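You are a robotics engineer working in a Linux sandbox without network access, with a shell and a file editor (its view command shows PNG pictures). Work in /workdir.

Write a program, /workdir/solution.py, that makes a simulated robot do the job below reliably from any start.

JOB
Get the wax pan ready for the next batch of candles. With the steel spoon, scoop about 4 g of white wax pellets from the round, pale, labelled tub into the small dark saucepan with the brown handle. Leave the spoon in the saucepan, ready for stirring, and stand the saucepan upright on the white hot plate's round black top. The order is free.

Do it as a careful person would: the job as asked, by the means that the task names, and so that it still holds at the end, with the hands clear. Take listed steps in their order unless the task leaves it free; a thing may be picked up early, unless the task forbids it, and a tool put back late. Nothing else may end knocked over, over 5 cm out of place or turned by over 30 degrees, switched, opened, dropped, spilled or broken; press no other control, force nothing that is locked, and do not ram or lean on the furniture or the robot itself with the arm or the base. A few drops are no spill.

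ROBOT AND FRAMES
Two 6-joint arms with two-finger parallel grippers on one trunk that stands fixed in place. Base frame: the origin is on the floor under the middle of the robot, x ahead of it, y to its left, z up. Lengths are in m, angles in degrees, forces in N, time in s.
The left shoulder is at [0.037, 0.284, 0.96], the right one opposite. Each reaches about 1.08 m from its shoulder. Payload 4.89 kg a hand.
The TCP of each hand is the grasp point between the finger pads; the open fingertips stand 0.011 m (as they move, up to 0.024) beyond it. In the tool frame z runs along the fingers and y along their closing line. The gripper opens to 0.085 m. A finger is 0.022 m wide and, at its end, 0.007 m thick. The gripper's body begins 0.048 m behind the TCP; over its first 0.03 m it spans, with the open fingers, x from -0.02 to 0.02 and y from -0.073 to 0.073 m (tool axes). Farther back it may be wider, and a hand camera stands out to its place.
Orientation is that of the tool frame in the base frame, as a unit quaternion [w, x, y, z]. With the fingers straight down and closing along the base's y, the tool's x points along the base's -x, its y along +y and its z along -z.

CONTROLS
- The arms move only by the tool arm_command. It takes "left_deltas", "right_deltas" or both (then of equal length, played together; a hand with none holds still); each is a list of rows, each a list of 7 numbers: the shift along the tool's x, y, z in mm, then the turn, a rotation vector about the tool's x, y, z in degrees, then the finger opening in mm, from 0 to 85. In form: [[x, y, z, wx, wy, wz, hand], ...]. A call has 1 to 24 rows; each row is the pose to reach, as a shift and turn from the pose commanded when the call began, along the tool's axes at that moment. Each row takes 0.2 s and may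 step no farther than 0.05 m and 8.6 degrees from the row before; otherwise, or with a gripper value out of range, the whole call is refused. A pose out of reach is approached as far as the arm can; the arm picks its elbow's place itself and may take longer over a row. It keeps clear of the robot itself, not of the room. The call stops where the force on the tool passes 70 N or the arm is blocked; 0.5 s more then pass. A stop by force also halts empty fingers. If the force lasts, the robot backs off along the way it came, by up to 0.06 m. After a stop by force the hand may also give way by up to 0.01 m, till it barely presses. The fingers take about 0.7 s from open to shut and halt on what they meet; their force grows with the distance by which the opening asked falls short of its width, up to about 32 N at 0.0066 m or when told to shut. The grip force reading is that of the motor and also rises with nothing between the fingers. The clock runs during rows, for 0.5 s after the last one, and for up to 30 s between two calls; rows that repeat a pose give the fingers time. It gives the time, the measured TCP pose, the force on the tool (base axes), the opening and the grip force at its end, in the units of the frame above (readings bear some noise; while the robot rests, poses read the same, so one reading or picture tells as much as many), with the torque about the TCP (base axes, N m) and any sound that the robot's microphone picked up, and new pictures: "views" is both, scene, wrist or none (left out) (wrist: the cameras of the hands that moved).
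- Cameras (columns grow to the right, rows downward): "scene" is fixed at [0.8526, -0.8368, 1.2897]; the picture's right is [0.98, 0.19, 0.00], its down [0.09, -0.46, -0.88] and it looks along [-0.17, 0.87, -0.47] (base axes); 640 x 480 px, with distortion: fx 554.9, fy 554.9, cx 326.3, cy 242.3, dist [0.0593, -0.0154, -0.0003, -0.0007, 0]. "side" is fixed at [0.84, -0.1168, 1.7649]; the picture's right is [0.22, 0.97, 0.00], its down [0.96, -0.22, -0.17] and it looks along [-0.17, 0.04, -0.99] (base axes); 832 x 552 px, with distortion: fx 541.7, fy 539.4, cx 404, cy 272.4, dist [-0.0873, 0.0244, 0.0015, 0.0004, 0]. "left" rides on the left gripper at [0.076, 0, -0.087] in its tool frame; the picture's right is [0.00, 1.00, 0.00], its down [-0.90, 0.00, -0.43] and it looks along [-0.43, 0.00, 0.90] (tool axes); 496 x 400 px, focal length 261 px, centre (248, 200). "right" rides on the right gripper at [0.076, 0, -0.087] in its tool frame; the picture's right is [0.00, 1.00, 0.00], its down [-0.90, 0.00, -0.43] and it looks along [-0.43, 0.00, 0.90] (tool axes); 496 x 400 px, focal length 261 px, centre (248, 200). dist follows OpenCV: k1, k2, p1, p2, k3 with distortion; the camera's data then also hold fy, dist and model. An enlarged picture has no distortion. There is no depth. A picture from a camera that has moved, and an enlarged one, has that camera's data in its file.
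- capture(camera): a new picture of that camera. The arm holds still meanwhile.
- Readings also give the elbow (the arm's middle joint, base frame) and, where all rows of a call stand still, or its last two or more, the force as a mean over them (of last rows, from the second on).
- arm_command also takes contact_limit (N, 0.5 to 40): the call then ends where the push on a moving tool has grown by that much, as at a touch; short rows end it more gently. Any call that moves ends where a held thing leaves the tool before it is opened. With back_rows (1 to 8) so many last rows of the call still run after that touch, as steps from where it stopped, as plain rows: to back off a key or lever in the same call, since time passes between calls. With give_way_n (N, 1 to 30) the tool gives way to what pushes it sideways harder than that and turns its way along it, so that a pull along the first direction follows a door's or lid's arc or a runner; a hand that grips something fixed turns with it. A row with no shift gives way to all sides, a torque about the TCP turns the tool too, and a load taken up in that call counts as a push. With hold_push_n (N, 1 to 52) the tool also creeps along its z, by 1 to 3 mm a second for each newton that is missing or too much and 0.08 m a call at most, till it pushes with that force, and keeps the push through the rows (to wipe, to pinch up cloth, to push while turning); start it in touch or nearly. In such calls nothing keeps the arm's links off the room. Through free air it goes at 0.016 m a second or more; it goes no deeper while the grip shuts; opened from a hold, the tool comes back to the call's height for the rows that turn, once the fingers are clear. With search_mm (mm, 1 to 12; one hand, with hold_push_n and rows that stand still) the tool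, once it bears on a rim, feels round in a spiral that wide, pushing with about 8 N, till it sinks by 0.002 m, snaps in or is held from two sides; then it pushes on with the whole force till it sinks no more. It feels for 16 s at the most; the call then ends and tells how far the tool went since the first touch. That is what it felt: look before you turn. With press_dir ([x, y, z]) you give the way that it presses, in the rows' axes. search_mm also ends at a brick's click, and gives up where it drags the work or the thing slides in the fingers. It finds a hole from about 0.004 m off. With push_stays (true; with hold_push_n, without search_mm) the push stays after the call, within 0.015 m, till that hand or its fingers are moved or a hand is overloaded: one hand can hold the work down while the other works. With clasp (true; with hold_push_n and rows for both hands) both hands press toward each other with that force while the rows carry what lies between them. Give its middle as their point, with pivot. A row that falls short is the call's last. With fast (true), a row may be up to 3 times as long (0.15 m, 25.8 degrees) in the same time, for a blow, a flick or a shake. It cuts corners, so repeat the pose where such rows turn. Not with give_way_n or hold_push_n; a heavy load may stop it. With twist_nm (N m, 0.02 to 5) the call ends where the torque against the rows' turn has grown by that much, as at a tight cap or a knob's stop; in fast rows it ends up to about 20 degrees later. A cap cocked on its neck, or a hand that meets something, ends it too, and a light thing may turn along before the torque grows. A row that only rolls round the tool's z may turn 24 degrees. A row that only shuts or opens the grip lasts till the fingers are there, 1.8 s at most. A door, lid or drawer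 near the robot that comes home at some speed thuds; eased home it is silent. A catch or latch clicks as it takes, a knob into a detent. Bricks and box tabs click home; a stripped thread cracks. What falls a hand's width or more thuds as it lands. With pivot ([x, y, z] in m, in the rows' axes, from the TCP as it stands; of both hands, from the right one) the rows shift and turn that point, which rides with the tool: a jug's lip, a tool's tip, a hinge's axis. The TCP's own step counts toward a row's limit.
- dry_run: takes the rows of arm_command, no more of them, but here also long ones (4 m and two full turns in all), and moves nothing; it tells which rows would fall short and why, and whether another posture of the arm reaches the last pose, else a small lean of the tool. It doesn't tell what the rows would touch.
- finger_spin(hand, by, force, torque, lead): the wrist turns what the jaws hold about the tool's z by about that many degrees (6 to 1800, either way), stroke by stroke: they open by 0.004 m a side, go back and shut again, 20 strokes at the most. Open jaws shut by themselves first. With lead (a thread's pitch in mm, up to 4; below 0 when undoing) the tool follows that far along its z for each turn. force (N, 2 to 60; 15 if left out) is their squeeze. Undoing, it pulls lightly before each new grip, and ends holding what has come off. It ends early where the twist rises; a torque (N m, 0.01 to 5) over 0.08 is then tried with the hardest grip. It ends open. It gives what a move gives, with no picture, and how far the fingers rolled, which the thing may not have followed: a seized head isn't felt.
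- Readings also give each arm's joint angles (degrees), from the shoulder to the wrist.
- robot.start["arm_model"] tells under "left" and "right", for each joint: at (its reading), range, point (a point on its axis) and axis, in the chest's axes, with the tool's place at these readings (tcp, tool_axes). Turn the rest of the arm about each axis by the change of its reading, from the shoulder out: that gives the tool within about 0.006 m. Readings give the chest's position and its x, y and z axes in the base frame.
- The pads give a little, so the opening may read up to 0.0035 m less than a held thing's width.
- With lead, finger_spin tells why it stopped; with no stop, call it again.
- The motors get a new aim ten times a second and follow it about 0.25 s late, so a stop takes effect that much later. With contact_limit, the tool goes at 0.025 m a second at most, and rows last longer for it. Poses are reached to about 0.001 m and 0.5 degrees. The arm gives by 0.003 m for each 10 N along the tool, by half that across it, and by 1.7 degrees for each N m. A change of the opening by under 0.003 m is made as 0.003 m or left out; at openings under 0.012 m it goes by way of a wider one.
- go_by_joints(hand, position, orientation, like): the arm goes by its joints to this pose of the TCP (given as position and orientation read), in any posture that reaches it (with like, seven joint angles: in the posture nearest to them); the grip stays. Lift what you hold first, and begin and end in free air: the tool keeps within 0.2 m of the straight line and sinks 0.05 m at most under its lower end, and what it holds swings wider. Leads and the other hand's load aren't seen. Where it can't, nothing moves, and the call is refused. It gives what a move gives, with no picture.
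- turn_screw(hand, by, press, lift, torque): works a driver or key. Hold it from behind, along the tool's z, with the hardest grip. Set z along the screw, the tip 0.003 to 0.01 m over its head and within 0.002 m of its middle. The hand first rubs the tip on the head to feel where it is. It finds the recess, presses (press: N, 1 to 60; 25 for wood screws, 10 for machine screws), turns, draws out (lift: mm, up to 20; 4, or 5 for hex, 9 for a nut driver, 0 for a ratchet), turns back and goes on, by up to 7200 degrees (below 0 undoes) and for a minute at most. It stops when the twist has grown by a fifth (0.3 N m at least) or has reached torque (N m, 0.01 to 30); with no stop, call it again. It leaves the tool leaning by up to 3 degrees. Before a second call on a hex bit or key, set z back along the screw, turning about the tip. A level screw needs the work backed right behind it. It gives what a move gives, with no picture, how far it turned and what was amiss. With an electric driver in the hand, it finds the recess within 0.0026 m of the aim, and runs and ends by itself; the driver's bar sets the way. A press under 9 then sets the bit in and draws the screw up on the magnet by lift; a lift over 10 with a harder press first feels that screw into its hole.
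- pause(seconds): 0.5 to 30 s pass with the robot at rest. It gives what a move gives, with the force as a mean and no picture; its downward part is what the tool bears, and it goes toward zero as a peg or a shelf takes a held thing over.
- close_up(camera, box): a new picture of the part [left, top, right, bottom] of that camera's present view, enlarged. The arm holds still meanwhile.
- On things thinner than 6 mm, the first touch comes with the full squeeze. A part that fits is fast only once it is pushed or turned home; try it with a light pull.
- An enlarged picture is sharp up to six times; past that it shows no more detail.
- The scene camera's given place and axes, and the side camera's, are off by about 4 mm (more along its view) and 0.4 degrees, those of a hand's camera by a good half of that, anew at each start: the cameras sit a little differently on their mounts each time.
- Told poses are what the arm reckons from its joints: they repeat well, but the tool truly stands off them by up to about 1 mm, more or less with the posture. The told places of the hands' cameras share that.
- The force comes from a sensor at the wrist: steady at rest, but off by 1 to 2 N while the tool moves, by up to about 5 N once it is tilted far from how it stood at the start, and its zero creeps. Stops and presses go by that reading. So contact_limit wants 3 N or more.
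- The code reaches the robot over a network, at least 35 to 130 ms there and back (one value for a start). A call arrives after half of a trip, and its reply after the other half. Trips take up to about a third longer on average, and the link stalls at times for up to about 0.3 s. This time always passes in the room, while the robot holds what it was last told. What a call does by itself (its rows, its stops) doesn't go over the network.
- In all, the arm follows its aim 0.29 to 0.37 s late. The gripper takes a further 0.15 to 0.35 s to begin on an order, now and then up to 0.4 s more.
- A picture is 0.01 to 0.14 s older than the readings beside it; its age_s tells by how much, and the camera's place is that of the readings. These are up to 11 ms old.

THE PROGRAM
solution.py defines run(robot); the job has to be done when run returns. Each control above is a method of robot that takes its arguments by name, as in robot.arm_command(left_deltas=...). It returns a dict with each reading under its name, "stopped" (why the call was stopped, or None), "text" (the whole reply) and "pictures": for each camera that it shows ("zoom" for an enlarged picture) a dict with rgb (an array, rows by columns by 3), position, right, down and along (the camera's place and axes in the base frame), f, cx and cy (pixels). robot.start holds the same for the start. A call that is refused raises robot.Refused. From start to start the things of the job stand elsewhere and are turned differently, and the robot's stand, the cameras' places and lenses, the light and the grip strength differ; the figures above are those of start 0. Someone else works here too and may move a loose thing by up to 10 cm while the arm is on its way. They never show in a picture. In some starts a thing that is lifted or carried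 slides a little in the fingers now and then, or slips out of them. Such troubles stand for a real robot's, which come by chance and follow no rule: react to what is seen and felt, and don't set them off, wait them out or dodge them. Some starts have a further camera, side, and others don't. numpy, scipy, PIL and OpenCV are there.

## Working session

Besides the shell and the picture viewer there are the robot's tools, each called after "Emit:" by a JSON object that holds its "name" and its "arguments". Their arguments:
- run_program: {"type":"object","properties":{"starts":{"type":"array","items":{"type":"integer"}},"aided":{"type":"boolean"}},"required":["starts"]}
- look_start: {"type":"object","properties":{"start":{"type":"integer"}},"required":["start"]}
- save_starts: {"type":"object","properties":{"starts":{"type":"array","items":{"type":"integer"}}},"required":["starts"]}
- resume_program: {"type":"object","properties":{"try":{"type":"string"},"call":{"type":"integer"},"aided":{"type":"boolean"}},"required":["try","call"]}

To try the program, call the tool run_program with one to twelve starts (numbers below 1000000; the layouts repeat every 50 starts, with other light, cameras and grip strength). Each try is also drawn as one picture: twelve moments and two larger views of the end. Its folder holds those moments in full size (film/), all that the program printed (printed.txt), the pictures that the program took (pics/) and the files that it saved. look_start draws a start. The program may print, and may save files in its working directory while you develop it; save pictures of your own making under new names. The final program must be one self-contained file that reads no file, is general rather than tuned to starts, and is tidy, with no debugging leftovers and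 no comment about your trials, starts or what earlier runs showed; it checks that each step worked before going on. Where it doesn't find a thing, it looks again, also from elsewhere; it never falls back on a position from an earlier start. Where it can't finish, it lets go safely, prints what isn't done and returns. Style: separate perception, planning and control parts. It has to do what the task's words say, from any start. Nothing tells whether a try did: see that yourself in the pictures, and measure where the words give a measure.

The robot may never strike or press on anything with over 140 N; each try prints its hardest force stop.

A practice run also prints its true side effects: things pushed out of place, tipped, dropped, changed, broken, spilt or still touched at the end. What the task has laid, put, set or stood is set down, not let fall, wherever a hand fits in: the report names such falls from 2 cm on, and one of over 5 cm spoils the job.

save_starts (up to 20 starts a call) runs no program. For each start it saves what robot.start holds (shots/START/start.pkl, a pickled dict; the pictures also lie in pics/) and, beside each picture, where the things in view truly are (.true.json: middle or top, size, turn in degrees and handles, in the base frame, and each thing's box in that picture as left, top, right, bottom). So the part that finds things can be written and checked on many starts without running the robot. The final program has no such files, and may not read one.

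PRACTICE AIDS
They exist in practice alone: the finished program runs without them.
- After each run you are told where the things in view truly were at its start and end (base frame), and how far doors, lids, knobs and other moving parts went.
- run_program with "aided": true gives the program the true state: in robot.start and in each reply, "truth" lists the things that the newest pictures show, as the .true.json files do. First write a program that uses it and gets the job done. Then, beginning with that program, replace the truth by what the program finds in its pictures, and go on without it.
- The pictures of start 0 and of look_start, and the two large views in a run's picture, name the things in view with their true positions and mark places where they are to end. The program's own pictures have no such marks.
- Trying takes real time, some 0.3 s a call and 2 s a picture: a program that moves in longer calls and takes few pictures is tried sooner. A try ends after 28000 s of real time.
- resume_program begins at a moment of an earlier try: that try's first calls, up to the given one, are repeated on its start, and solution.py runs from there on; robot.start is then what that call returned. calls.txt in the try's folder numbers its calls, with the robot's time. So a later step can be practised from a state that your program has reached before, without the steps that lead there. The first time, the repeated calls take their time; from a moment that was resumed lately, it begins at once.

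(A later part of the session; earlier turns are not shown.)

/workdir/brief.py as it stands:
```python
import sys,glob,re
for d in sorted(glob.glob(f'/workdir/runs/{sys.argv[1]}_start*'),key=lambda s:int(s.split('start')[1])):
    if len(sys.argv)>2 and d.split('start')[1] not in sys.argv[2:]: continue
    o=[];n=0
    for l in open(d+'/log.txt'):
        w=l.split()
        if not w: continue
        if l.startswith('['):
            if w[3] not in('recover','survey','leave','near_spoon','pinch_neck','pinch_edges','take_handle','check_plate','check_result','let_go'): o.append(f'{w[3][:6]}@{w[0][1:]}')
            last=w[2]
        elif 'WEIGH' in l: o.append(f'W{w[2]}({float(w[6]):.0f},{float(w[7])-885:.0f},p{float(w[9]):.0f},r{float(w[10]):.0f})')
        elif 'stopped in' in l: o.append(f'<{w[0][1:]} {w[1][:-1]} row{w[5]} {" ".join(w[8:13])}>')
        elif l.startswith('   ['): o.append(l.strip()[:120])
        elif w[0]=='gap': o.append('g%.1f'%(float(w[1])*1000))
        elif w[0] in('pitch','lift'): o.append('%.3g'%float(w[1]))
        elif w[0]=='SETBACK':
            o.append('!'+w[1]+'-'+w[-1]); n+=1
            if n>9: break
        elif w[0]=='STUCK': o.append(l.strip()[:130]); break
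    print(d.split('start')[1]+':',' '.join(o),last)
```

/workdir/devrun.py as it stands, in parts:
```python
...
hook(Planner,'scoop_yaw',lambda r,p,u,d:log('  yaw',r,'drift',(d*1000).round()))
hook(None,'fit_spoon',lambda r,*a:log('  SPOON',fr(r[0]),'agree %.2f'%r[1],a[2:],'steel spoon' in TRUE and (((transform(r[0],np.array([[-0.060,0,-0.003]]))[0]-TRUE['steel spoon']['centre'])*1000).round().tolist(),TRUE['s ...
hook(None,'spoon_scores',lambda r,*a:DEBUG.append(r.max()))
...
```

Emit:
{"name": "run_program", "arguments": {"starts": [0,1,2,3,5,6,12,13,15,54,28], "aided": true}}

```text
start 0: the program ran to its end; ended at 283 s after 139 calls; force stops 0; side effects: none; picture: runs/031_start0/film.png
truly, at the start (base frame, m): steel spoon middle [0.9, -0.194, 0.769], turned -91.0 degrees; wax pellet tub middle [0.752, -0.339, 0.798], turned -12.0 degrees; wax pan middle [0.714, -0.006, 0.793], turned 83.0 degrees; hot plate ring top [0.973, -0.039, 0.826], turned -91.0 degrees
truly, at the end (base frame, m): steel spoon middle [0.969, -0.082, 0.87], turned -91.0 degrees; wax pellet tub middle [0.759, -0.339, 0.798], turned -12.0 degrees; wax pan middle [0.967, 0.009, 0.859], turned 95.0 degrees; hot plate ring top [0.973, -0.04, 0.827], turned -91.0 degrees; hot plate middle [0.968, -0.038, 0.794], turned -89.0 degrees; hot plate knob middle [0.885, -0.066, 0.792], turned to 0.0 degrees (shut 0.0, open 240.0); square felt mat middle [0.977, -0.037, 0.761], its own corners [[0.886, 0.059, 0.761], [0.884, -0.129, 0.761], [1.066, -0.131, 0.761], [1.068, 0.056, 0.761]], 100% lying open; lilac paint jar lid middle [1.145, 0.178, 0.817], turned -77.0 degrees; hot plate cord middle [1.055, 0.243, 0.797]; orange pen middle [1.212, 0.047, 0.835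], turned -162.0 degrees; yellow pen middle [1.214, 0.06, 0.834], turned -81.0 degrees; pink marker middle [1.218, 0.042, 0.837], turned 64.0 degrees; stencil brush middle [1.223, 0.065, 0.863], turned 159.0 degrees; foil mould middle [1.036, -0.177, 0.767], turned 144.0 degrees; lilac paint jar middle [1.145, 0.178, 0.79], turned -77.0 degrees; screwdriver middle [1.228, 0.051, 0.839], turned 154.0 degrees
truly, parts that move: hot plate knob turns from 0 (shut) to 240 (open) degrees: 0 at the start, 0 to 0 on the way, 0 at the end
The spoon was let go on purpose; looking again.
Done, with about 4.3 g of pellets.

start 1: the program ran to its end; ended at 181 s after 84 calls; force stops 0; side effects: none; picture: runs/031_start1/film.png
truly, at the start (base frame, m): steel spoon middle [0.835, -0.109, 0.769], turned -89.0 degrees; wax pellet tub middle [0.767, -0.27, 0.798], turned -172.0 degrees; wax pan middle [0.635, 0.223, 0.793], turned 3.0 degrees; hot plate ring top [0.905, 0.047, 0.826], turned -90.0 degrees
truly, at the end (base frame, m): steel spoon middle [0.565, 0.191, 0.811], turned -114.0 degrees; wax pellet tub middle [0.764, -0.257, 0.798], turned -172.0 degrees; wax pan middle [0.635, 0.223, 0.793], turned 3.0 degrees; hot plate ring top [0.905, 0.047, 0.826], turned -90.0 degrees; hot plate knob middle [0.817, 0.018, 0.792], turned to -0.0 degrees (shut 0.0, open 240.0); hot plate middle [0.9, 0.049, 0.794], turned -87.0 degrees; square felt mat middle [0.908, 0.05, 0.761], its own corners [[0.815, 0.143, 0.761], [0.818, -0.044, 0.761], [1.0, -0.042, 0.761], [0.998, 0.145, 0.761]], 100% lying open; hot plate cord middle [0.979, 0.332, 0.798]; gel medium jar lid middle [0.972, 0.399, 0.792], turned -64.0 degrees; phone charger middle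 [0.823, 0.514, 0.771], turned -92.0 degrees; gel medium jar middle [0.972, 0.399, 0.777], turned -64.0 degrees; lilac paint jar lid middle [1.071, 0.269, 0.817], turned -76.0 degrees; white paint jar middle [1.039, 0.34, 0.784], turned -123.0 degrees; blue socket switch middle [0.871, 0.541, 0.791], turned to 13.0 degrees (shut -13.0, open 13.0); foil mould middle [0.971, -0.089, 0.767], turned 145.0 degrees
truly, parts that move: hot plate knob turns from 0 (shut) to 240 (open) degrees: 0 at the start, 0 to 0 on the way, -0 at the end; blue socket switch turns from -13 (shut) to 13 (open) degrees: 13 at the start, 13 to 13 on the way, 13 at the end
The spoon was let go on purpose; looking again.
CRASH ~~^^^^^^^^^^^^^^^^^^^^^^^^^^^^^
  File "solution.py", line 1766, in new
    if after: after(r,*a,**k)
              ~~~~~^^^^^^^^^^
TypeError: <lambda>() got an unexpected keyword argument 'anywhere'

start 2: the program ran to its end; ended at 327 s after 161 calls; force stops 0; side effects: none; picture: runs/031_start2/film.png
truly, at the start (base frame, m): steel spoon middle [0.829, -0.201, 0.769], turned -96.0 degrees; wax pellet tub middle [0.702, -0.305, 0.798], turned -147.0 degrees; wax pan middle [0.64, -0.029, 0.793], turned -140.0 degrees; hot plate ring top [0.916, -0.054, 0.826], turned -97.0 degrees
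truly, at the end (base frame, m): steel spoon middle [0.88, -0.076, 0.871], turned -131.0 degrees; wax pellet tub middle [0.717, -0.287, 0.798], turned -148.0 degrees; wax pan middle [0.893, 0.002, 0.858], turned 106.0 degrees; hot plate ring top [0.916, -0.054, 0.826], turned -97.0 degrees; hot plate knob middle [0.826, -0.072, 0.792], turned to -0.0 degrees (shut 0.0, open 240.0); hot plate middle [0.912, -0.052, 0.793], turned -94.0 degrees; square felt mat middle [0.921, -0.051, 0.761], its own corners [[0.839, 0.052, 0.761], [0.819, -0.134, 0.761], [1.001, -0.154, 0.761], [1.02, 0.032, 0.761]], 100% lying open; foil mould middle [0.966, -0.197, 0.767], turned 138.0 degrees; wax-filled foil mould middle [0.906, -0.255, 0.767], turned 86.0 degrees; foil mould middle [0.946, -0.242, 0.767], turned 122.0 degrees; foil mould middle [0.995, -0.227, 0.767], turned -142.0 degrees; varnish bottle cap middle [1.237, -0.079, 1.021], turned -99.0 degrees; varnish bottle middle [1.237, -0.079, 0.992], turned -99.0 degrees; clear nozzle cap middle [1.207, -0.142, 0.92], turned -97.0 degrees; wax granule bag middle [1.134, -0.121, 0.805]; white glue bottle middle [1.234, -0.126, 0.979], turned -76.0 degrees
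truly, parts that move: hot plate knob turns from 0 (shut) to 240 (open) degrees: 0 at the start, 0 to 0 on the way, -0 at the end
The pan was let go on purpose; looking again.
Stopping: found no way to bring the pan within reach.
Not done: the pan on the hot plate.

start 3: the program ran to its end; ended at 245 s after 126 calls; force stops 0; side effects: none; picture: runs/031_start3/film.png
truly, at the start (base frame, m): steel spoon middle [0.866, -0.174, 0.769], turned -93.0 degrees; wax pellet tub middle [0.612, -0.255, 0.798], turned -75.0 degrees; wax pan middle [0.698, 0.148, 0.793], turned 66.0 degrees; hot plate ring top [0.946, -0.023, 0.826], turned -94.0 degrees
truly, at the end (base frame, m): steel spoon middle [0.963, -0.059, 0.87], turned -55.0 degrees; wax pellet tub middle [0.61, -0.247, 0.798], turned -76.0 degrees; wax pan middle [0.944, 0.028, 0.859], turned 90.0 degrees; hot plate ring top [0.946, -0.023, 0.826], turned -94.0 degrees; hot plate knob middle [0.857, -0.046, 0.792], turned to -0.0 degrees (shut 0.0, open 240.0); hot plate middle [0.941, -0.021, 0.794], turned -91.0 degrees; square felt mat middle [0.95, -0.02, 0.761], its own corners [[0.863, 0.079, 0.761], [0.853, -0.108, 0.761], [1.035, -0.118, 0.761], [1.045, 0.069, 0.761]], 100% lying open; wax-filled foil mould middle [0.947, -0.224, 0.767], turned 89.0 degrees; foil mould middle [0.985, -0.208, 0.767], turned 125.0 degrees; foil mould middle [1.003, -0.163, 0.767], turned 141.0 degrees; lilac paint jar lid middle [1.126, 0.188, 0.817], turned -79.0 degrees; hot plate cord middle [1.038, 0.257, 0.798]; lilac paint jar middle [1.126, 0.188, 0.79], turned -79.0 degrees; foil mould middle [1.004, -0.256, 0.767], turned -73.0 degrees; foil mould middle [1.033, -0.191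, 0.767], turned -139.0 degrees; pink pen cup middle [1.2, 0.061, 0.819], turned -94.0 degrees
truly, parts that move: hot plate knob turns from 0 (shut) to 240 (open) degrees: 0 at the start, 0 to 0 on the way, -0 at the end
The spoon slipped out of the fingers; looking again.
Done, with about 3.8 g of pellets.

start 5: the program ran to its end; ended at 434 s after 203 calls; force stops 0; side effects: spilled 32 ml or g; something was spilt; picture: runs/031_start5/film.png
truly, at the start (base frame, m): steel spoon middle [0.899, -0.067, 0.769], turned -84.0 degrees; wax pellet tub middle [0.682, -0.035, 0.798], turned 173.0 degrees; wax pan middle [0.743, 0.155, 0.793], turned -177.0 degrees; hot plate ring top [0.955, 0.095, 0.826], turned -85.0 degrees; hot plate knob middle [0.87, 0.059, 0.792], turned to 0.0 degrees (shut 0.0, open 240.0); phone charger middle [0.832, 0.553, 0.771], turned -87.0 degrees; hot plate cord middle [1.004, 0.385, 0.798]
truly, at the end (base frame, m): steel spoon middle [0.802, 0.156, 0.805], turned 31.0 degrees; wax pellet tub middle [0.679, -0.024, 0.798], turned 173.0 degrees; wax pan middle [0.821, 0.168, 0.793], turned 31.0 degrees; hot plate ring top [0.954, 0.094, 0.826], turned -85.0 degrees; hot plate cord middle [1.003, 0.385, 0.797]; hot plate knob middle [0.87, 0.057, 0.792], turned to 0.0 degrees (shut 0.0, open 240.0); gel medium jar lid middle [0.99, 0.452, 0.792], turned -59.0 degrees; hot plate middle [0.949, 0.096, 0.794], turned -82.0 degrees; phone charger middle [0.832, 0.553, 0.771], turned -87.0 degrees; gel medium jar middle [0.99, 0.452, 0.777], turned -59.0 degrees; square felt mat middle [0.957, 0.098, 0.761], its own corners [[0.856, 0.182, 0.761], [0.876, -0.004, 0.761], [1.057, 0.015, 0.761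], [1.037, 0.201, 0.761]], 100% lying open; hot plate plug middle [0.912, 0.577, 0.794], turned -86.0 degrees; blue socket switch middle [0.878, 0.584, 0.791], turned to 13.0 degrees (shut -13.0, open 13.0); white paint jar middle [1.062, 0.399, 0.784], turned -118.0 degrees; lilac paint jar lid middle [1.101, 0.331, 0.817], turned -71.0 degrees; blue paint jar middle [1.046, 0.471, 0.781], turned -95.0 degrees
truly, parts that move: hot plate knob turns from 0 (shut) to 240 (open) degrees: 0 at the start, 0 to 0 on the way, 0 at the end; blue socket switch turns from -13 (shut) to 13 (open) degrees: 13 at the start, 13 to 13 on the way, 13 at the end; second yellow socket switch turns from -13 (shut) to 13 (open) degrees: 13 at the start, 13 to 13 on the way, 13 at the end
The pan was let go on purpose; looking again.
The spoon does not lean in the pan as it should; looking again.
The pan was not between the fingers; looking again.
The spoon does not lean in the pan as it should; looking again.
The pan was not between the fingers; looking again.
Stopping: found no way to bring the pan within reach.
Not done: the pan on the hot plate.

start 6: the program ran to its end; ended at 115 s after 49 calls; force stops 0; side effects: none; picture: runs/031_start6/film.png
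truly, at the start (base frame, m): steel spoon middle [0.866, -0.012, 0.769], turned -84.0 degrees; wax pellet tub middle [0.633, -0.177, 0.798], turned 50.0 degrees; wax pan middle [0.676, 0.21, 0.793], turned -121.0 degrees; hot plate ring top [0.919, 0.151, 0.826], turned -84.0 degrees
truly, at the end (base frame, m): steel spoon middle [0.768, -0.287, 0.753], turned -85.0 degrees; wax pellet tub middle [0.633, -0.177, 0.798], turned 50.0 degrees; wax pan middle [0.682, 0.313, 0.793], turned 110.0 degrees; hot plate ring top [0.919, 0.151, 0.826], turned -84.0 degrees; hot plate knob middle [0.835, 0.113, 0.792], turned to -0.0 degrees (shut 0.0, open 240.0); wax-filled foil mould middle [0.954, -0.048, 0.767], turned 99.0 degrees; foil mould middle [0.989, -0.026, 0.767], turned 134.0 degrees; hot plate middle [0.914, 0.152, 0.794], turned -82.0 degrees; foil mould middle [0.999, 0.022, 0.767], turned 151.0 degrees; foil mould middle [1.016, -0.069, 0.767], turned -63.0 degrees; foil mould middle [1.034, -0.001, 0.767], turned -129.0 degrees; square felt mat middle [0.923, 0.154, 0.761], its own corners [[0.821, 0.237, 0.761], [0.842, 0.051, 0.761], [1.023, 0.072, 0.761], [1.002, 0.258, 0.761]], 100% lying open; foil mould middle [1.046, -0.04, 0.767], turned -81.0 degrees; foil mould middle [0.974, -0.234, 0.767], turned 64.0 degrees; foil mould middle [1.061, -0.079, 0.767], turned 61.0 degrees; foil mould middle [1.044, -0.175, 0.767], turned -113.0 degrees
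truly, parts that move: hot plate knob turns from 0 (shut) to 240 (open) degrees: 0 at the start, 0 to 0 on the way, -0 at the end; blue socket switch turns from -13 (shut) to 13 (open) degrees: 13 at the start, 13 to 13 on the way, 13 at the end; second yellow socket switch turns from -13 (shut) to 13 (open) degrees: 13 at the start, 13 to 13 on the way, 13 at the end
The spoon was let go on purpose; looking again.
CRASH ~~^^^^^^^^^^^^^^^^^^^^^^^^^^^^^
  File "solution.py", line 1766, in new
    if after: after(r,*a,**k)
              ~~~~~^^^^^^^^^^
TypeError: <lambda>() got an unexpected keyword argument 'anywhere'

start 12: the program ran to its end; ended at 285 s after 135 calls; force stops 0; side effects: none; picture: runs/031_start12/film.png
truly, at the start (base frame, m): steel spoon middle [0.901, -0.23, 0.769], turned -95.0 degrees; wax pellet tub middle [0.689, -0.28, 0.798], turned -1.0 degrees; wax pan middle [0.722, 0.14, 0.793], turned -144.0 degrees; hot plate ring top [0.987, -0.082, 0.826], turned -96.0 degrees
truly, at the end (base frame, m): steel spoon middle [0.992, -0.123, 0.87], turned -88.0 degrees; wax pellet tub middle [0.69, -0.281, 0.798], turned -2.0 degrees; wax pan middle [0.968, -0.034, 0.858], turned 110.0 degrees; hot plate ring top [0.987, -0.083, 0.826], turned -96.0 degrees; hot plate middle [0.982, -0.081, 0.793], turned -93.0 degrees; hot plate knob middle [0.897, -0.103, 0.792], turned to 0.0 degrees (shut 0.0, open 240.0); square felt mat middle [0.991, -0.08, 0.761], its own corners [[0.908, 0.022, 0.761], [0.891, -0.164, 0.761], [1.072, -0.181, 0.761], [1.089, 0.005, 0.761]], 100% lying open; hot plate cord middle [1.09, 0.192, 0.798]; lilac paint jar lid middle [1.175, 0.121, 0.817], turned -82.0 degrees; foil mould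 middle [1.038, -0.225, 0.767], turned 139.0 degrees; wax-filled foil mould middle [0.979, -0.283, 0.767], turned 87.0 degrees; orange pen middle [1.232, -0.016, 0.835], turned -166.0 degrees; foil mould middle [1.018, -0.269, 0.767], turned 123.0 degrees; yellow pen middle [1.234, -0.002, 0.834], turned -86.0 degrees; lilac paint jar middle [1.175, 0.121, 0.79], turned -82.0 degrees; pink marker middle [1.237, -0.02, 0.837], turned 59.0 degrees
truly, parts that move: hot plate knob turns from 0 (shut) to 240 (open) degrees: 0 at the start, 0 to 0 on the way, 0 at the end; blue socket switch turns from -13 (shut) to 13 (open) degrees: 13 at the start, 13 to 13 on the way, 13 at the end; second yellow socket switch turns from -13 (shut) to 13 (open) degrees: 13 at the start, 13 to 13 on the way, 13 at the end; green socket switch turns from -13 (shut) to 13 (open) degrees: 13 at the start, 13 to 13 on the way, 13 at the end; red socket switch turns from -13 (shut) to 13 (open) degrees: 13 at the start, 13 to 13 on the way, 13 at the end
The spoon was let go on purpose; looking again.
Done, with about 4.1 g of pellets.

start 13: the program ran to its end; ended at 109 s after 47 calls; force stops 0; side effects: none; picture: runs/031_start13/film.png
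truly, at the start (base frame, m): steel spoon middle [0.827, -0.215, 0.769], turned -95.0 degrees; wax pellet tub middle [0.592, -0.25, 0.798], turned 9.0 degrees; wax pan middle [0.713, 0.181, 0.793], turned 60.0 degrees; hot plate ring top [0.912, -0.066, 0.826], turned -96.0 degrees; hot plate knob middle [0.822, -0.086, 0.792], turned to 0.0 degrees (shut 0.0, open 240.0); wax-filled foil mould middle [0.906, -0.267, 0.767], turned 87.0 degrees; hot plate middle [0.907, -0.064, 0.794], turned -93.0 degrees; phone charger middle [0.877, 0.407, 0.771], turned -98.0 degrees
truly, at the end (base frame, m): steel spoon middle [0.8, -0.215, 0.768], turned -97.0 degrees; wax pellet tub middle [0.592, -0.25, 0.798], turned 9.0 degrees; wax pan middle [0.713, 0.181, 0.793], turned 60.0 degrees; hot plate ring top [0.912, -0.066, 0.826], turned -96.0 degrees; hot plate knob middle [0.822, -0.086, 0.792], turned to -0.0 degrees (shut 0.0, open 240.0); wax-filled foil mould middle [0.906, -0.267, 0.767], turned 87.0 degrees; hot plate middle [0.907, -0.064, 0.794], turned -93.0 degrees; foil mould middle [0.945, -0.253, 0.767], turned 123.0 degrees; foil mould middle [0.964, -0.208, 0.767], turned 139.0 degrees; square felt mat middle [0.916, -0.063, 0.761], its own corners [[0.832, 0.039, 0.761], [0.816, -0.148, 0.761], [0.998, -0.164, 0.761], [1.014, 0.023, 0.761]], 100% lying open; foil mould middle [0.963, -0.301, 0.767], turned -75.0 degrees; foil mould middle [0.994, -0.237, 0.767], turned -140.0 degrees; foil mould middle [0.998, -0.278, 0.767], turned -92.0 degrees; foil mould middle [1.006, -0.319, 0.767], turned 50.0 degrees; foil mould middle [0.89, -0.454, 0.767], turned 52.0 degrees; foil mould middle [0.97, -0.41, 0.767], turned -124.0 degrees
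truly, parts that move: hot plate knob turns from 0 (shut) to 240 (open) degrees: 0 at the start, 0 to 0 on the way, -0 at the end
The spoon is no longer in its place; looking again.
The spoon slipped out of the fingers; looking again.
CRASH ~~^^^^^^^^^^^^^^^^^^^^^^^^^^^^^
  File "solution.py", line 1766, in new
    if after: after(r,*a,**k)
              ~~~~~^^^^^^^^^^
TypeError: <lambda>() got an unexpected keyword argument 'anywhere'

start 15: the program ran to its end; ended at 71 s after 29 calls; force stops 0; side effects: none; picture: runs/031_start15/film.png
truly, at the start (base frame, m): steel spoon middle [0.853, -0.231, 0.769], turned -94.0 degrees; wax pellet tub middle [0.735, -0.28, 0.798], turned -46.0 degrees; wax pan middle [0.669, 0.073, 0.793], turned 53.0 degrees; hot plate ring top [0.935, -0.081, 0.826], turned -94.0 degrees
truly, at the end (base frame, m): steel spoon middle [0.855, -0.232, 0.769], turned -94.0 degrees; wax pellet tub middle [0.735, -0.28, 0.798], turned -46.0 degrees; wax pan middle [0.669, 0.073, 0.793], turned 53.0 degrees; hot plate ring top [0.935, -0.081, 0.826], turned -94.0 degrees; hot plate knob middle [0.845, -0.103, 0.792], turned to -0.0 degrees (shut 0.0, open 240.0); hot plate middle [0.93, -0.078, 0.794], turned -92.0 degrees; wax-filled foil mould middle [0.933, -0.282, 0.767], turned 89.0 degrees; foil mould middle [0.99, -0.221, 0.767], turned 141.0 degrees; foil mould middle [0.972, -0.267, 0.767], turned 124.0 degrees; square felt mat middle [0.939, -0.078, 0.761], its own corners [[0.853, 0.022, 0.761], [0.841, -0.164, 0.761], [1.023, -0.177, 0.761], [1.035, 0.01, 0.761]], 100% lying open; foil mould middle [1.02, -0.25, 0.767], turned -139.0 degrees; foil mould middle [0.991, -0.314, 0.767], turned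 -73.0 degrees; foil mould middle [1.025, -0.291, 0.767], turned -91.0 degrees; foil mould middle [1.034, -0.332, 0.767], turned 51.0 degrees; foil mould middle [1.083, -0.286, 0.768], turned 6.0 degrees; foil mould middle [1.126, -0.239, 0.767], turned 9.0 degrees
truly, parts that move: hot plate knob turns from 0 (shut) to 240 (open) degrees: 0 at the start, 0 to 0 on the way, -0 at the end
The spoon could not be reached; looking again.
CRASH ~~^^^^^^^^^^^^^^^^^^^^^^^^^^^^^
  File "solution.py", line 1766, in new
    if after: after(r,*a,**k)
              ~~~~~^^^^^^^^^^
TypeError: <lambda>() got an unexpected keyword argument 'anywhere'

start 54: the program ran to its end; ended at 229 s after 113 calls; force stops 0; side effects: none; picture: runs/031_start54/film.png
truly, at the start (base frame, m): steel spoon middle [0.837, -0.093, 0.769], turned -86.0 degrees; wax pellet tub middle [0.608, -0.304, 0.798], turned -87.0 degrees; wax pan middle [0.686, 0.322, 0.793], turned 47.0 degrees; hot plate ring top [0.897, 0.067, 0.826], turned -86.0 degrees
truly, at the end (base frame, m): steel spoon middle [0.909, 0.03, 0.87], turned -63.0 degrees; wax pellet tub middle [0.605, -0.294, 0.798], turned -88.0 degrees; wax pan middle [0.904, 0.119, 0.858], turned 81.0 degrees; hot plate ring top [0.897, 0.067, 0.826], turned -86.0 degrees; hot plate middle [0.892, 0.069, 0.793], turned -84.0 degrees; hot plate knob middle [0.811, 0.032, 0.792], turned to 0.0 degrees (shut 0.0, open 240.0); square felt mat middle [0.9, 0.071, 0.761], its own corners [[0.801, 0.157, 0.761], [0.816, -0.029, 0.761], [0.998, -0.015, 0.761], [0.983, 0.171, 0.761]], 100% lying open; wax-filled foil mould middle [0.924, -0.132, 0.767], turned 97.0 degrees; lilac paint jar lid middle [1.049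, 0.299, 0.817], turned -72.0 degrees; orange pen middle [1.127, 0.174, 0.835], turned -157.0 degrees; foil mould middle [0.972, -0.064, 0.767], turned 149.0 degrees; yellow pen middle [1.127, 0.188, 0.834], turned -76.0 degrees; foil mould middle [0.96, -0.112, 0.767], turned 132.0 degrees; pink marker middle [1.134, 0.171, 0.837], turned 69.0 degrees; pencil middle [1.128, 0.197, 0.838], turned -128.0 degrees; stencil brush middle [1.136, 0.194, 0.863], turned 164.0 degrees
truly, parts that move: hot plate knob turns from 0 (shut) to 240 (open) degrees: 0 at the start, 0 to 0 on the way, 0 at the end; second yellow socket switch turns from -13 (shut) to 13 (open) degrees: 13 at the start, 13 to 13 on the way, 13 at the end; blue socket switch turns from -13 (shut) to 13 (open) degrees: 13 at the start, 13 to 13 on the way, 13 at the end; green socket switch turns from -13 (shut) to 13 (open) degrees: 13 at the start, 13 to 13 on the way, 13 at the end; red socket switch turns from -13 (shut) to 13 (open) degrees: 13 at the start, 13 to 13 on the way, 13 at the end
Done, with about 4.2 g of pellets.

start 28: the program ran to its end; ended at 430 s after 233 calls; force stops 0; side effects: none; picture: runs/031_start28/film.png
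truly, at the start (base frame, m): steel spoon middle [0.89, -0.124, 0.769], turned -92.0 degrees; wax pellet tub middle [0.782, -0.179, 0.798], turned -177.0 degrees; wax pan middle [0.736, 0.088, 0.793], turned 47.0 degrees; hot plate ring top [0.966, 0.029, 0.826], turned -92.0 degrees; foil mould middle [0.967, -0.36, 0.767], turned 56.0 degrees; wax-filled foil mould middle [0.972, -0.172, 0.767], turned 91.0 degrees
truly, at the end (base frame, m): steel spoon middle [0.992, 0.044, 0.87], turned 43.0 degrees; wax pellet tub middle [0.78, -0.166, 0.798], turned -177.0 degrees; wax pan middle [0.946, 0.074, 0.858], turned 110.0 degrees; hot plate ring top [0.966, 0.029, 0.827], turned -92.0 degrees; hot plate knob middle [0.878, 0.004, 0.792], turned to 0.0 degrees (shut 0.0, open 240.0); hot plate middle [0.961, 0.031, 0.794], turned -90.0 degrees; square felt mat middle [0.97, 0.032, 0.761], its own corners [[0.881, 0.129, 0.761], [0.876, -0.059, 0.761], [1.058, -0.064, 0.761], [1.063, 0.123, 0.761]], 100% lying open; wax-filled foil mould middle [0.972, -0.172, 0.767], turned 91.0 degrees; foil mould middle [1.01, -0.156, 0.767], turned 126.0 degrees; foil mould middle [1.027, -0.11, 0.767], turned 143.0 degrees; lilac paint jar lid middle [1.141, 0.244, 0.817], turned -78.0 degrees; hot plate cord middle [1.052, 0.31, 0.797]; orange pen middle [1.206, 0.111, 0.835], turned -163.0 degrees; foil mould middle [1.031, -0.203, 0.767], turned -71.0 degrees; foil mould middle [1.058, -0.137, 0.767], turned -137.0 degrees; yellow pen middle [1.208, 0.125, 0.834], turned -82.0 degrees
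truly, parts that move: hot plate knob turns from 0 (shut) to 240 (open) degrees: 0 at the start, 0 to 0 on the way, 0 at the end
The spoon slipped out of the fingers; looking again.
The pan slipped out of the fingers; looking again.
The pan slipped out of the fingers; looking again.
The pan slipped out of the fingers; looking again.
Not done: the spoon in the pan.
```

```bash
cd /workdir && sed -i "s/hook(None,'fit_spoon',lambda r,\*a:/hook(None,'fit_spoon',lambda r,*a,**k:/" devrun.py; python brief.py 031 0 2 3 12 13 15 28 54 | cut -c1-900; for s in 2 15; do echo == $s; sed -n '/DEVDROP\|pinch_edges/,$p' runs/031_start$s/log.txt | grep -A14 -B3 "SETBACK" | grep -v "File\|\^\|~" | cut -c1-130 | head -14; done; echo == 28; sed -n '/carry_pan/,$p' runs/031_start28/log.txt | cut -c1-120 | grep -v "gap\|feel\|check_\|recover\|survey\|take_h"; grep -h "LEAN\|SPOON" runs/031_start{0,1,12}/log.txt | cut -c1-120
```

```text
0: locate@10 park_s@16 g13.2 locate@26 hand_o@32 g13.2 take_f@40 g2.4 W0.00(-158,-6,p27,r-1) scoop@55 !spoon-purpose locate@63 take_f@69 g2.4 W3.63(-157,-7,p26,r-2) scoop@80 W4.53(-159,-4,p27,r0) 43.3 shed@95 W4.27(-160,-6,p26,r-2) serve@107 carry_@115 check_@118 g16.8 r=3325]
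2: locate@10 g17.7 park_s@26 g12.7 locate@37 hand_o@43 g13.3 take_f@51 g2.3 W0.00(-278,-7,p27,r-0) scoop@67 W2.69(-281,-5,p27,r-1) scoop@82 W2.42(-280,-6,p27,r-0) scoop@97 W2.70(-280,-5,p26,r-0) scoop@112 W4.39(-280,-4,p27,r1) serve@127 carry_@135 check_@138 g16.9 !pan-purpose carry_@161 STUCK found no way to bring the pan within reach [('work', 1309), ('carry_pan', 1624), ('stage_pan', 1602), ('needed', 1278)] r=3209]
3: locate@10 park_s@16 g13.1 locate@26 hand_o@32 g13.6 take_f@40 g2.9 W0.00(-237,-6,p26,r-1) scoop@54 W5.63(-237,-6,p27,r1) 46.8 shed@69 W3.76(-239,-4,p27,r-0) serve@81 <87 t=190.0 row9 the held thing left the> !spoon-fingers locate@88 reseat@94 g11.5 carry_@103 check_@106 g16.8 r=3628]
12: locate@10 g17.2 park_s@26 g13.2 locate@37 hand_o@43 g13.2 take_f@51 g2.4 W0.00(-296,-7,p27,r-0) scoop@66 !spoon-purpose locate@71 take_f@77 g2.4 W0.74(-311,-2,p26,r-0) scoop@88 W4.14(-304,-3,p27,r-1) serve@103 carry_@111 check_@114 g16.8 r=3069]
13: locate@10 hand_o@16 !spoon-place locate@27 park_s@33 g14.1 <40 t=100.4 row6 the held thing left the> !spoon-fingers locate@41 r=270]
15: locate@10 park_s@16 !spoon-reached locate@22 r=178]
28: locate@10 park_s@16 g13.2 locate@27 hand_o@33 g13.2 take_f@41 g2.4 W0.00(-199,-4,p27,r0) scoop@55 W5.47(-198,-7,p27,r0) 46.4 shed@70 W3.44(-199,-5,p26,r-2) scoop@82 W4.46(-206,-3,p28,r4) 43.1 shed@97 W4.56(-200,-5,p27,r2) 47.1 shed@109 W4.33(-200,-6,p26,r1) serve@121 <125 t=261.8 row15 the held thing left the> !spoon-fingers locate@126 reseat@132 g12.0 carry_@141 check_@144 g16.8 <152 t=302.7 row5 the held thing left the> !pan-fingers carry_@160 check_@163 g16.8 <172 t=333.7 row4 the held thing left the> !pan-fingers carry_@180 check_@183 g16.8 <192 t=364.1 row6 the held thing left the> !pan-fingers carry_@200 g17.6 check_@212 g16.8 r=6586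]
54: locate@10 park_s@16 g13.3 locate@26 hand_o@32 g13.3 take_f@40 g2.4 W0.00(-179,-6,p26,r-0) scoop@54 W5.21(-180,-5,p27,r-0) 45.6 shed@69 W4.20(-179,-6,p26,r1) serve@81 carry_@89 check_@92 g16.8 r=2976]
== 2
[150 t=312 r=2510] check_plate
  track plate agree 0.94 [0.0, -0.0, 0.0] true [-2.2, -0.5, 0.0]
DEVDROP pan
SETBACK pan was let go on purpose
[154 t=318 r=2784] recover
[154 t=318 r=2784] survey
  find pan 930.1 -56.0 760.0 103.8 0.0 0.0 best agree 0.50 true 908.8 -53.3 825.0 106.0 0.0 0.0
[161 t=327 r=3209] carry_pan
STUCK found no way to bring the pan within reach [('work', 1309), ('carry_pan', 1624), ('stage_pan', 1602), ('needed', 1278)]
[161 t=327 r=3601] let_go
== 15
[16 t=42 r=152] pinch_edges
  track spoon agree 0.87 [2.1, 0.6, 0.0] true [1.0, 1.3, -0.1]
  feel True [1.6, 0.1, 18.3]
SETBACK spoon could not be reached
[21 t=57 r=175] recover
[22 t=59 r=178] survey
[22 t=59 r=178] locate_spoon
  find tub None best agree 0.00 true 735.0 -280.0 760.0 0.0 0.0 0.0
  find pan None best agree 0.18 true 634.4 27.1 760.0 53.0 0.0 0.0
  SPOON 906.6 -185.0 764.8 7.7 10.4 146.0 agree 0.09 () ([-7.0, 41.0, 9.0], 13)
  LEAN tub None 0.02
  LEAN pan None 0.00
Traceback (most recent call last):
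== 28
[141 t=287 r=2741] carry_pan
  track pan agree 0.86 [2.0, 2.5, 0.0] true [1.6, 2.0, 0.0]
  track plate agree 0.97 [-0.9, -3.6, 0.0] true [-2.2, -1.1, 0.0]
  inhand 1.9 0.4 1.4 -0.0 -0.8 0.2 0.90
  inhand 4.8 0.5 -3.9 0.0 -4.0 0.0 0.89
   [152 t=302.7] stopped in row 5 (left hand): the held thing left the tool; the commanded pose is now the measured one
SETBACK pan slipped out of the fingers
  find pan 701.0 50.0 760.0 47.3 0.0 0.0 best agree 0.86 true 699.8 49.9 760.0 47.0 0.0 0.0
[160 t=312 r=3724] carry_pan
  track pan agree 0.87 [0.2, 2.2, 0.0] true [1.4, 2.2, 0.0]
  LEAN pan 686.0 67.7 772.7 125.7 29.1 2.4 0.82
  track plate agree 0.96 [-0.0, -0.3, 0.0] true [-2.2, -1.4, 0.0]
  inhand 1.8 -0.2 3.2 0.0 -0.9 -0.3 0.89
  inhand 2.8 -0.4 1.5 0.0 -1.9 -0.0 0.87
   [172 t=333.7] stopped in row 4 (left hand): the held thing left the tool; the commanded pose is now the measured one
SETBACK pan slipped out of the fingers
  find pan 702.1 52.9 760.0 46.4 0.0 0.0 best agree 0.86 true 701.1 52.6 760.0 46.0 0.0 0.0
[180 t=344 r=4502] carry_pan
  track pan agree 0.87 [0.3, 2.5, 0.0] true [1.4, 2.7, 0.0]
  LEAN pan 681.5 73.4 773.3 128.4 29.4 3.9 0.82
  track plate agree 0.96 [0.1, 0.1, 0.0] true [-2.1, -1.3, 0.0]
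  inhand 2.1 -0.7 2.2 0.0 -1.3 -0.4 0.89
  inhand 3.3 -0.9 -0.8 0.0 -2.7 -0.8 0.88
   [192 t=364.1] stopped in row 6 (left hand): the held thing left the tool; the commanded pose is now the measured one
SETBACK pan slipped out of the fingers
  find pan 705.8 59.8 760.0 43.2 0.0 0.0 best agree 0.84 true 706.9 60.8 760.0 43.0 0.0 0.0
[200 t=375 r=5200] carry_pan
  track pan agree 0.87 [-0.3, 2.8, 0.0] true [-1.9, 1.5, 0.0]
  LEAN pan 693.4 48.7 773.4 -133.6 32.8 -0.7 0.85
  track plate agree 0.97 [-0.4, -0.3, 0.0] true [-2.5, -1.6, 0.0]
  inhand 2.8 0.5 2.5 -0.0 -0.8 0.9 0.89
  inhand 4.3 0.2 0.7 -0.0 -2.3 0.6 0.89
  inhand 4.4 1.1 0.2 -0.0 -2.4 0.8 0.89
  inhand 3.7 -0.6 -0.8 -0.0 -2.5 -0.3 0.85
  track plate agree 0.97 [-0.0, -0.0, 0.0] true [-2.5, -1.6, 0.0]
  inhand 4.7 -0.5 -0.2 -0.0 -2.9 -0.2 0.88
  track pan agree 0.89 [0.8, -4.4, 0.0] true [-1.4, 3.1, 1.0]
  LEAN pan None 0.16
  LEAN pan None 0.20
[233 t=429 r=6586] let_go
  SPOON 899.3 -132.5 771.2 89.2 -0.0 -14.1 agree 0.81 () ([-1.0, 1.0, -1.0], 14)
  SPOON 800.9 -89.9 770.3 89.4 0.5 -11.3 agree 0.88 () ([-0.0, 1.0, -0.0], 11)
  SPOON 822.0 -405.4 770.1 -18.2 12.8 11.4 agree 0.14 () ([4.0, -7.0, -46.0], 35)
  LEAN tub 747.8 -331.8 794.5 105.8 35.6 0.7 0.67
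  LEAN pan 711.1 -40.7 778.0 75.3 27.8 -0.7 0.78
  LEAN pan 974.6 -21.2 848.0 87.2 25.0 -3.0 0.60
  SPOON 834.1 -48.1 771.0 90.3 0.1 -14.8 agree 0.76 () ([0.0, 1.0, -1.0], 14)
  SPOON 781.8 -30.2 770.3 88.9 0.8 -11.8 agree 0.85 () ([1.0, 1.0, 0.0], 11)
  SPOON 622.3 163.8 793.9 -15.4 15.3 146.7 agree 0.18 () ([3.0, -10.0, 1.0], 149)
  LEAN tub None 0.00
  LEAN pan None 0.38
  SPOON 907.5 -168.1 770.4 84.0 0.3 -15.7 agree 0.76 () ([1.0, 2.0, -1.0], 14)
  SPOON 800.1 -90.1 770.3 88.3 0.7 -11.5 agree 0.86 () ([1.0, -0.0, 0.0], 11)
  SPOON 757.5 -344.3 769.2 -17.2 22.0 166.7 agree 0.13 () ([-1.0, 15.0, -50.0], 51)
  LEAN tub 692.9 -299.0 791.6 109.2 50.9 1.2 0.59
  LEAN pan 784.6 202.5 776.2 92.3 29.6 3.1 0.81
  LEAN pan 989.0 -62.1 845.4 92.4 26.5 -3.0 0.62
```

```bash
cd /workdir && ls && wc -l src/*.py && cat build.sh && cat devrun.py && cat drops.py
```

```text
aid.py
brief.py
build.sh
cal.py
dbg.py
dev.py
devrun.py
drops.py
ed.py
geo.py
kin.py
lib0.py
m.py
mock.py
mont.py
mv.py
p1.py
p2.py
p3.py
pics
runs
shots
smk.sh
smoke.py
solution.py
src
start0
summ.py
t.py
t_find.py
t_heap.py
t_job.py
t_plan.py
t_spoon.py
t_surv.py
tmp
tr.py
truth.py
v.py
  118 src/a_geometry.py
   95 src/b_shapes.py
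  437 src/c_perception.py
   74 src/d_reach.py
  449 src/e_planning.py
   94 src/f_control.py
  460 src/g_job.py
 1727 total
cd /workdir; cat src/[a-g]_*.py devrun.py "$@" > solution.py; python smoke.py 2 3

# ---- development wrapper
import pickle, traceback, time
T0=time.time(); CAP=9000
DEBUG=[]; TRACE=[]; LOG=[]; PICS=[]; TRUE={}
def log(*a): LOG.append(' '.join(str(np.round(x,4).tolist()) if isinstance(x,(np.ndarray,float)) else str(x) for x in a))
def true_frames(t):
    out={}
    if 'wax pan' in t:
        a=t['wax pan']; c=np.array(a['centre'])-0.0575*heading(a['yaw']); out['pan']=pose([c[0],c[1],c[2]-0.033],a['yaw'])
    if 'wax pellet tub' in t: out['tub']=pose([*t['wax pellet tub']['centre'][:2],TABLE])
    if 'hot plate ring' in t: out['plate']=pose([*t['hot plate ring']['top'][:2],TABLE])
    if 'steel spoon' in t:
        a=t['steel spoon']; c=np.array(a['centre'])-0.060*heading(a['yaw']); out['spoon']=pose([c[0],c[1],TABLE],a['yaw']+180)@SPOON_LIE
    return out
class Spy:
    def __init__(s,robot):
        s.r=robot; s.start=dict(robot.start); s.start['pictures']={**{c:dict(rgb=np.zeros((400,496,3),np.uint8),f=260.7,cx=248,cy=200) for c in ('left','right')},**robot.start['pictures']}; s.Refused=robot.Refused; s.n=0; s.clock=0; s.note(robot.start)
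    def note(s,rep):
        now={t['name']:t for t in rep.get('truth',[]) if t['name'] in ('wax pan','wax pellet tub','hot plate ring','steel spoon')}
        TRUE.update(now)
        for c,p in rep.get('pictures',{}).items():
            q=dict(p); q['rgb']=cv2.imencode('.png',p['rgb'])[1]; PICS.append(dict(call=s.n,cam=c,pic=q,truth=dict(TRUE)))
    def __getattr__(s,name):
        def call(**kw):
            if time.time()-T0>CAP: raise KeyError('real-time cap')
            rep=getattr(s.r,name)(**kw); s.n+=1; s.note(rep); s.last=rep; TRACE.append(dict(n=s.n,name=name,hand=[k[:-7] for k in kw if k.endswith('_deltas')],**{k:v for k,v in rep.items() if k.startswith(('left_','right_','clock','stopped','sound'))})); s.clock=rep.get('clock',s.clock)
            extra=[l for l in rep['text'].split('\n') if l and not l.startswith(('left_','right_','chest','clock','pictures','picture','truth','saved')) and 'joints allow' not in l and 'as much as was asked' not in l]
            if name=='arm_command' and extra: log('   [%d t=%s]'%(s.n,rep.get('clock')),' | '.join(extra)[:260])
            return rep
        return call
def fr(f): return None if f is None else ' '.join('%.1f'%x for x in (*(place(f)*1000),*Rotation.from_matrix(f[:3,:3]).as_euler('ZYX',degrees=True)))
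def hook(owner,name,after=None,before=None):
    get=(lambda:globals()[name]) if owner is None else (lambda:getattr(owner,name))
    old=get()
    def new(*a,**k):
        if before: before(*a,**k)
        r=old(*a,**k)
        if after: after(r,*a,**k)
        return r
    globals().__setitem__(name,new) if owner is None else setattr(owner,name,new)
hook(None,'fit_outline',lambda r,*a:DEBUG.append(r[1]))
hook(None,'track',lambda r,n,v,g,*a:log('  track',n,'agree %.2f'%DEBUG[-1],None if r is None else ((place(r)-place(g))*1000).round(1),'true',None if r is None or n not in true_frames(TRUE) else ((place(r)-place(true_frames(TRUE)[n]))*1000).round(1)))
hook(None,'find',lambda r,n,v:log('  find',n,fr(r),'best agree %.2f'%max(DEBUG+[0]),'true',fr(true_frames(TRUE).get(n))),lambda *a:DEBUG.clear())
for m in [m for m in vars(Job) if not m.startswith('_') and m not in ('go','stand_back','sight','undone','hover','tip_spoon','weigh','pinch','pan_in_hand','searches','look_from','look_down_on','leave','free_hands','make_room','work','stage_pan','dose','take_spoon')]:
    hook(Job,m,None,lambda j,*a,m=m,**k:log('[%d t=%d r=%d]'%(SPY.n,SPY.clock,time.time()-T0),m,*[x for x in a if isinstance(x,(float,str))]))
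hook(Bowl,'grams',lambda r,b,e:log('  [%d] WEIGH %.2f agree %.2f'%(SPY.n,r,b.agreement),fr(b.frame)))
hook(Job,'pinch',lambda r,j,arm,*a:log('  gap',arm.gap))
hook(Arm,'feel',lambda r,arm,goal,*a:log('  feel',r,((place(arm.pose)-place(goal))*1000).round(1)))
hook(Planner,'scoop_yaw',lambda r,p,u,d:log('  yaw',r,'drift',(d*1000).round()))
hook(None,'fit_spoon',lambda r,*a,**k:log('  SPOON',fr(r[0]),'agree %.2f'%r[1],a[2:],'steel spoon' in TRUE and (((transform(r[0],np.array([[-0.060,0,-0.003]]))[0]-TRUE['steel spoon']['centre'])*1000).round().tolist(),TRUE['steel spoon'].get('tilt'))))
hook(None,'spoon_scores',lambda r,*a:DEBUG.append(r.max()))
hook(None,'leaning_spoon',lambda r,v,n,*a:log('  LEAN',n,fr(r),'%.2f'%DEBUG[-1]))
hook(Job,'pan_in_hand',lambda r,j,h:log('  inhand',fr(CARRYING_GRIP@inverse(r)),'%.2f'%DEBUG[-1]))
hook(None,'shedding_pitch',lambda r,*a:log('  pitch',r))
hook(Setback,'__init__',lambda r,s,*a:log('SETBACK',*a[:2])); hook(Stuck,'__init__',lambda r,s,*a:log('STUCK',*a,[(f.name,f.lineno) for f in traceback.extract_stack()[5:-2] if f.name!='new']))
main=run
def run(robot):
    spy=Spy(robot); globals()['SPY']=spy
    try: main(spy)
    except Exception: log(traceback.format_exc()); print('CRASH',traceback.format_exc()[-200:])
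    finally:
        open('log.txt','w').write('\n'.join(LOG)+'\n'); pickle.dump(PICS,open('pics.pkl','wb')); pickle.dump(TRACE,open('trace.pkl','wb'))

# dev only: let go on purpose to exercise the recovery
SCEN={(900,-194):'tubmid',(835,-109):'pour',(829,-201):'plate0',(866,-174):'pourback',(899,-67):'plate4',(866,-12):'station',(901,-230):'hover',(827,-215):'belief'}
STATE={}
def scen():
    t={t['name']:t for t in SPY.r.start['truth']}['steel spoon']['centre']; return None if STATE.get('done') else SCEN.get((round(t[0]*1000),round(t[1]*1000)))
def letgo(arm):
    STATE['done']=1; name=arm.holding; near=place(arm.pose@pose((0,0,0.06))); log('DEVDROP',name)
    arm.grip(0.04); arm.straight(arm.pose@pose((0,0,-0.05)),0.025); raise Setback(name,'was let go on purpose',near)
old_follow=Arm.follow
def follow(arm,path,**o):
    who=[f.name for f in traceback.extract_stack()]; s=scen(); key=(s,who[-2]); STATE[key]=n=STATE.get(key,0)+1
    if s=='tubmid' and who[-2]=='scoop' and n==2: old_follow(arm,path[:-11]); letgo(arm)
    if s=='hover' and who[-2]=='scoop': letgo(arm)
    if s=='pour' and who[-2]=='serve' and n==2: letgo(arm)
    if s=='pourback' and who[-2]=='serve' and n==2: old_follow(arm,path[:10]); letgo(arm)
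    if s=='station' and 'weigh' in who and arm.side=='right': old_follow(arm,path); letgo(arm)
    if s in('plate0','plate4') and who[-3]=='carry_pan' and arm.holding and length(place(path[-1]@inverse(CARRYING_GRIP)-true_frames(TRUE)['plate'])[:2])<0.02:
        old_follow(arm,path if s=='plate0' else path[:-2]); letgo(arm)
    return old_follow(arm,path,**o)
Arm.follow=follow
def mislead(name,by):
    def f(j,*a):
        if scen()=='belief' and not STATE.get(by): STATE[by]=1; j.things[name]=shifted(j.things[name],by)
    return f
hook(Job,'scoop',None,mislead('tub',(0.06,-0.03,0))); hook(Job,'serve',None,mislead('pan',(0.03,-0.06,0))); hook(Job,'take_spoon',None,mislead('spoon',(-0.07,0,0)))
```

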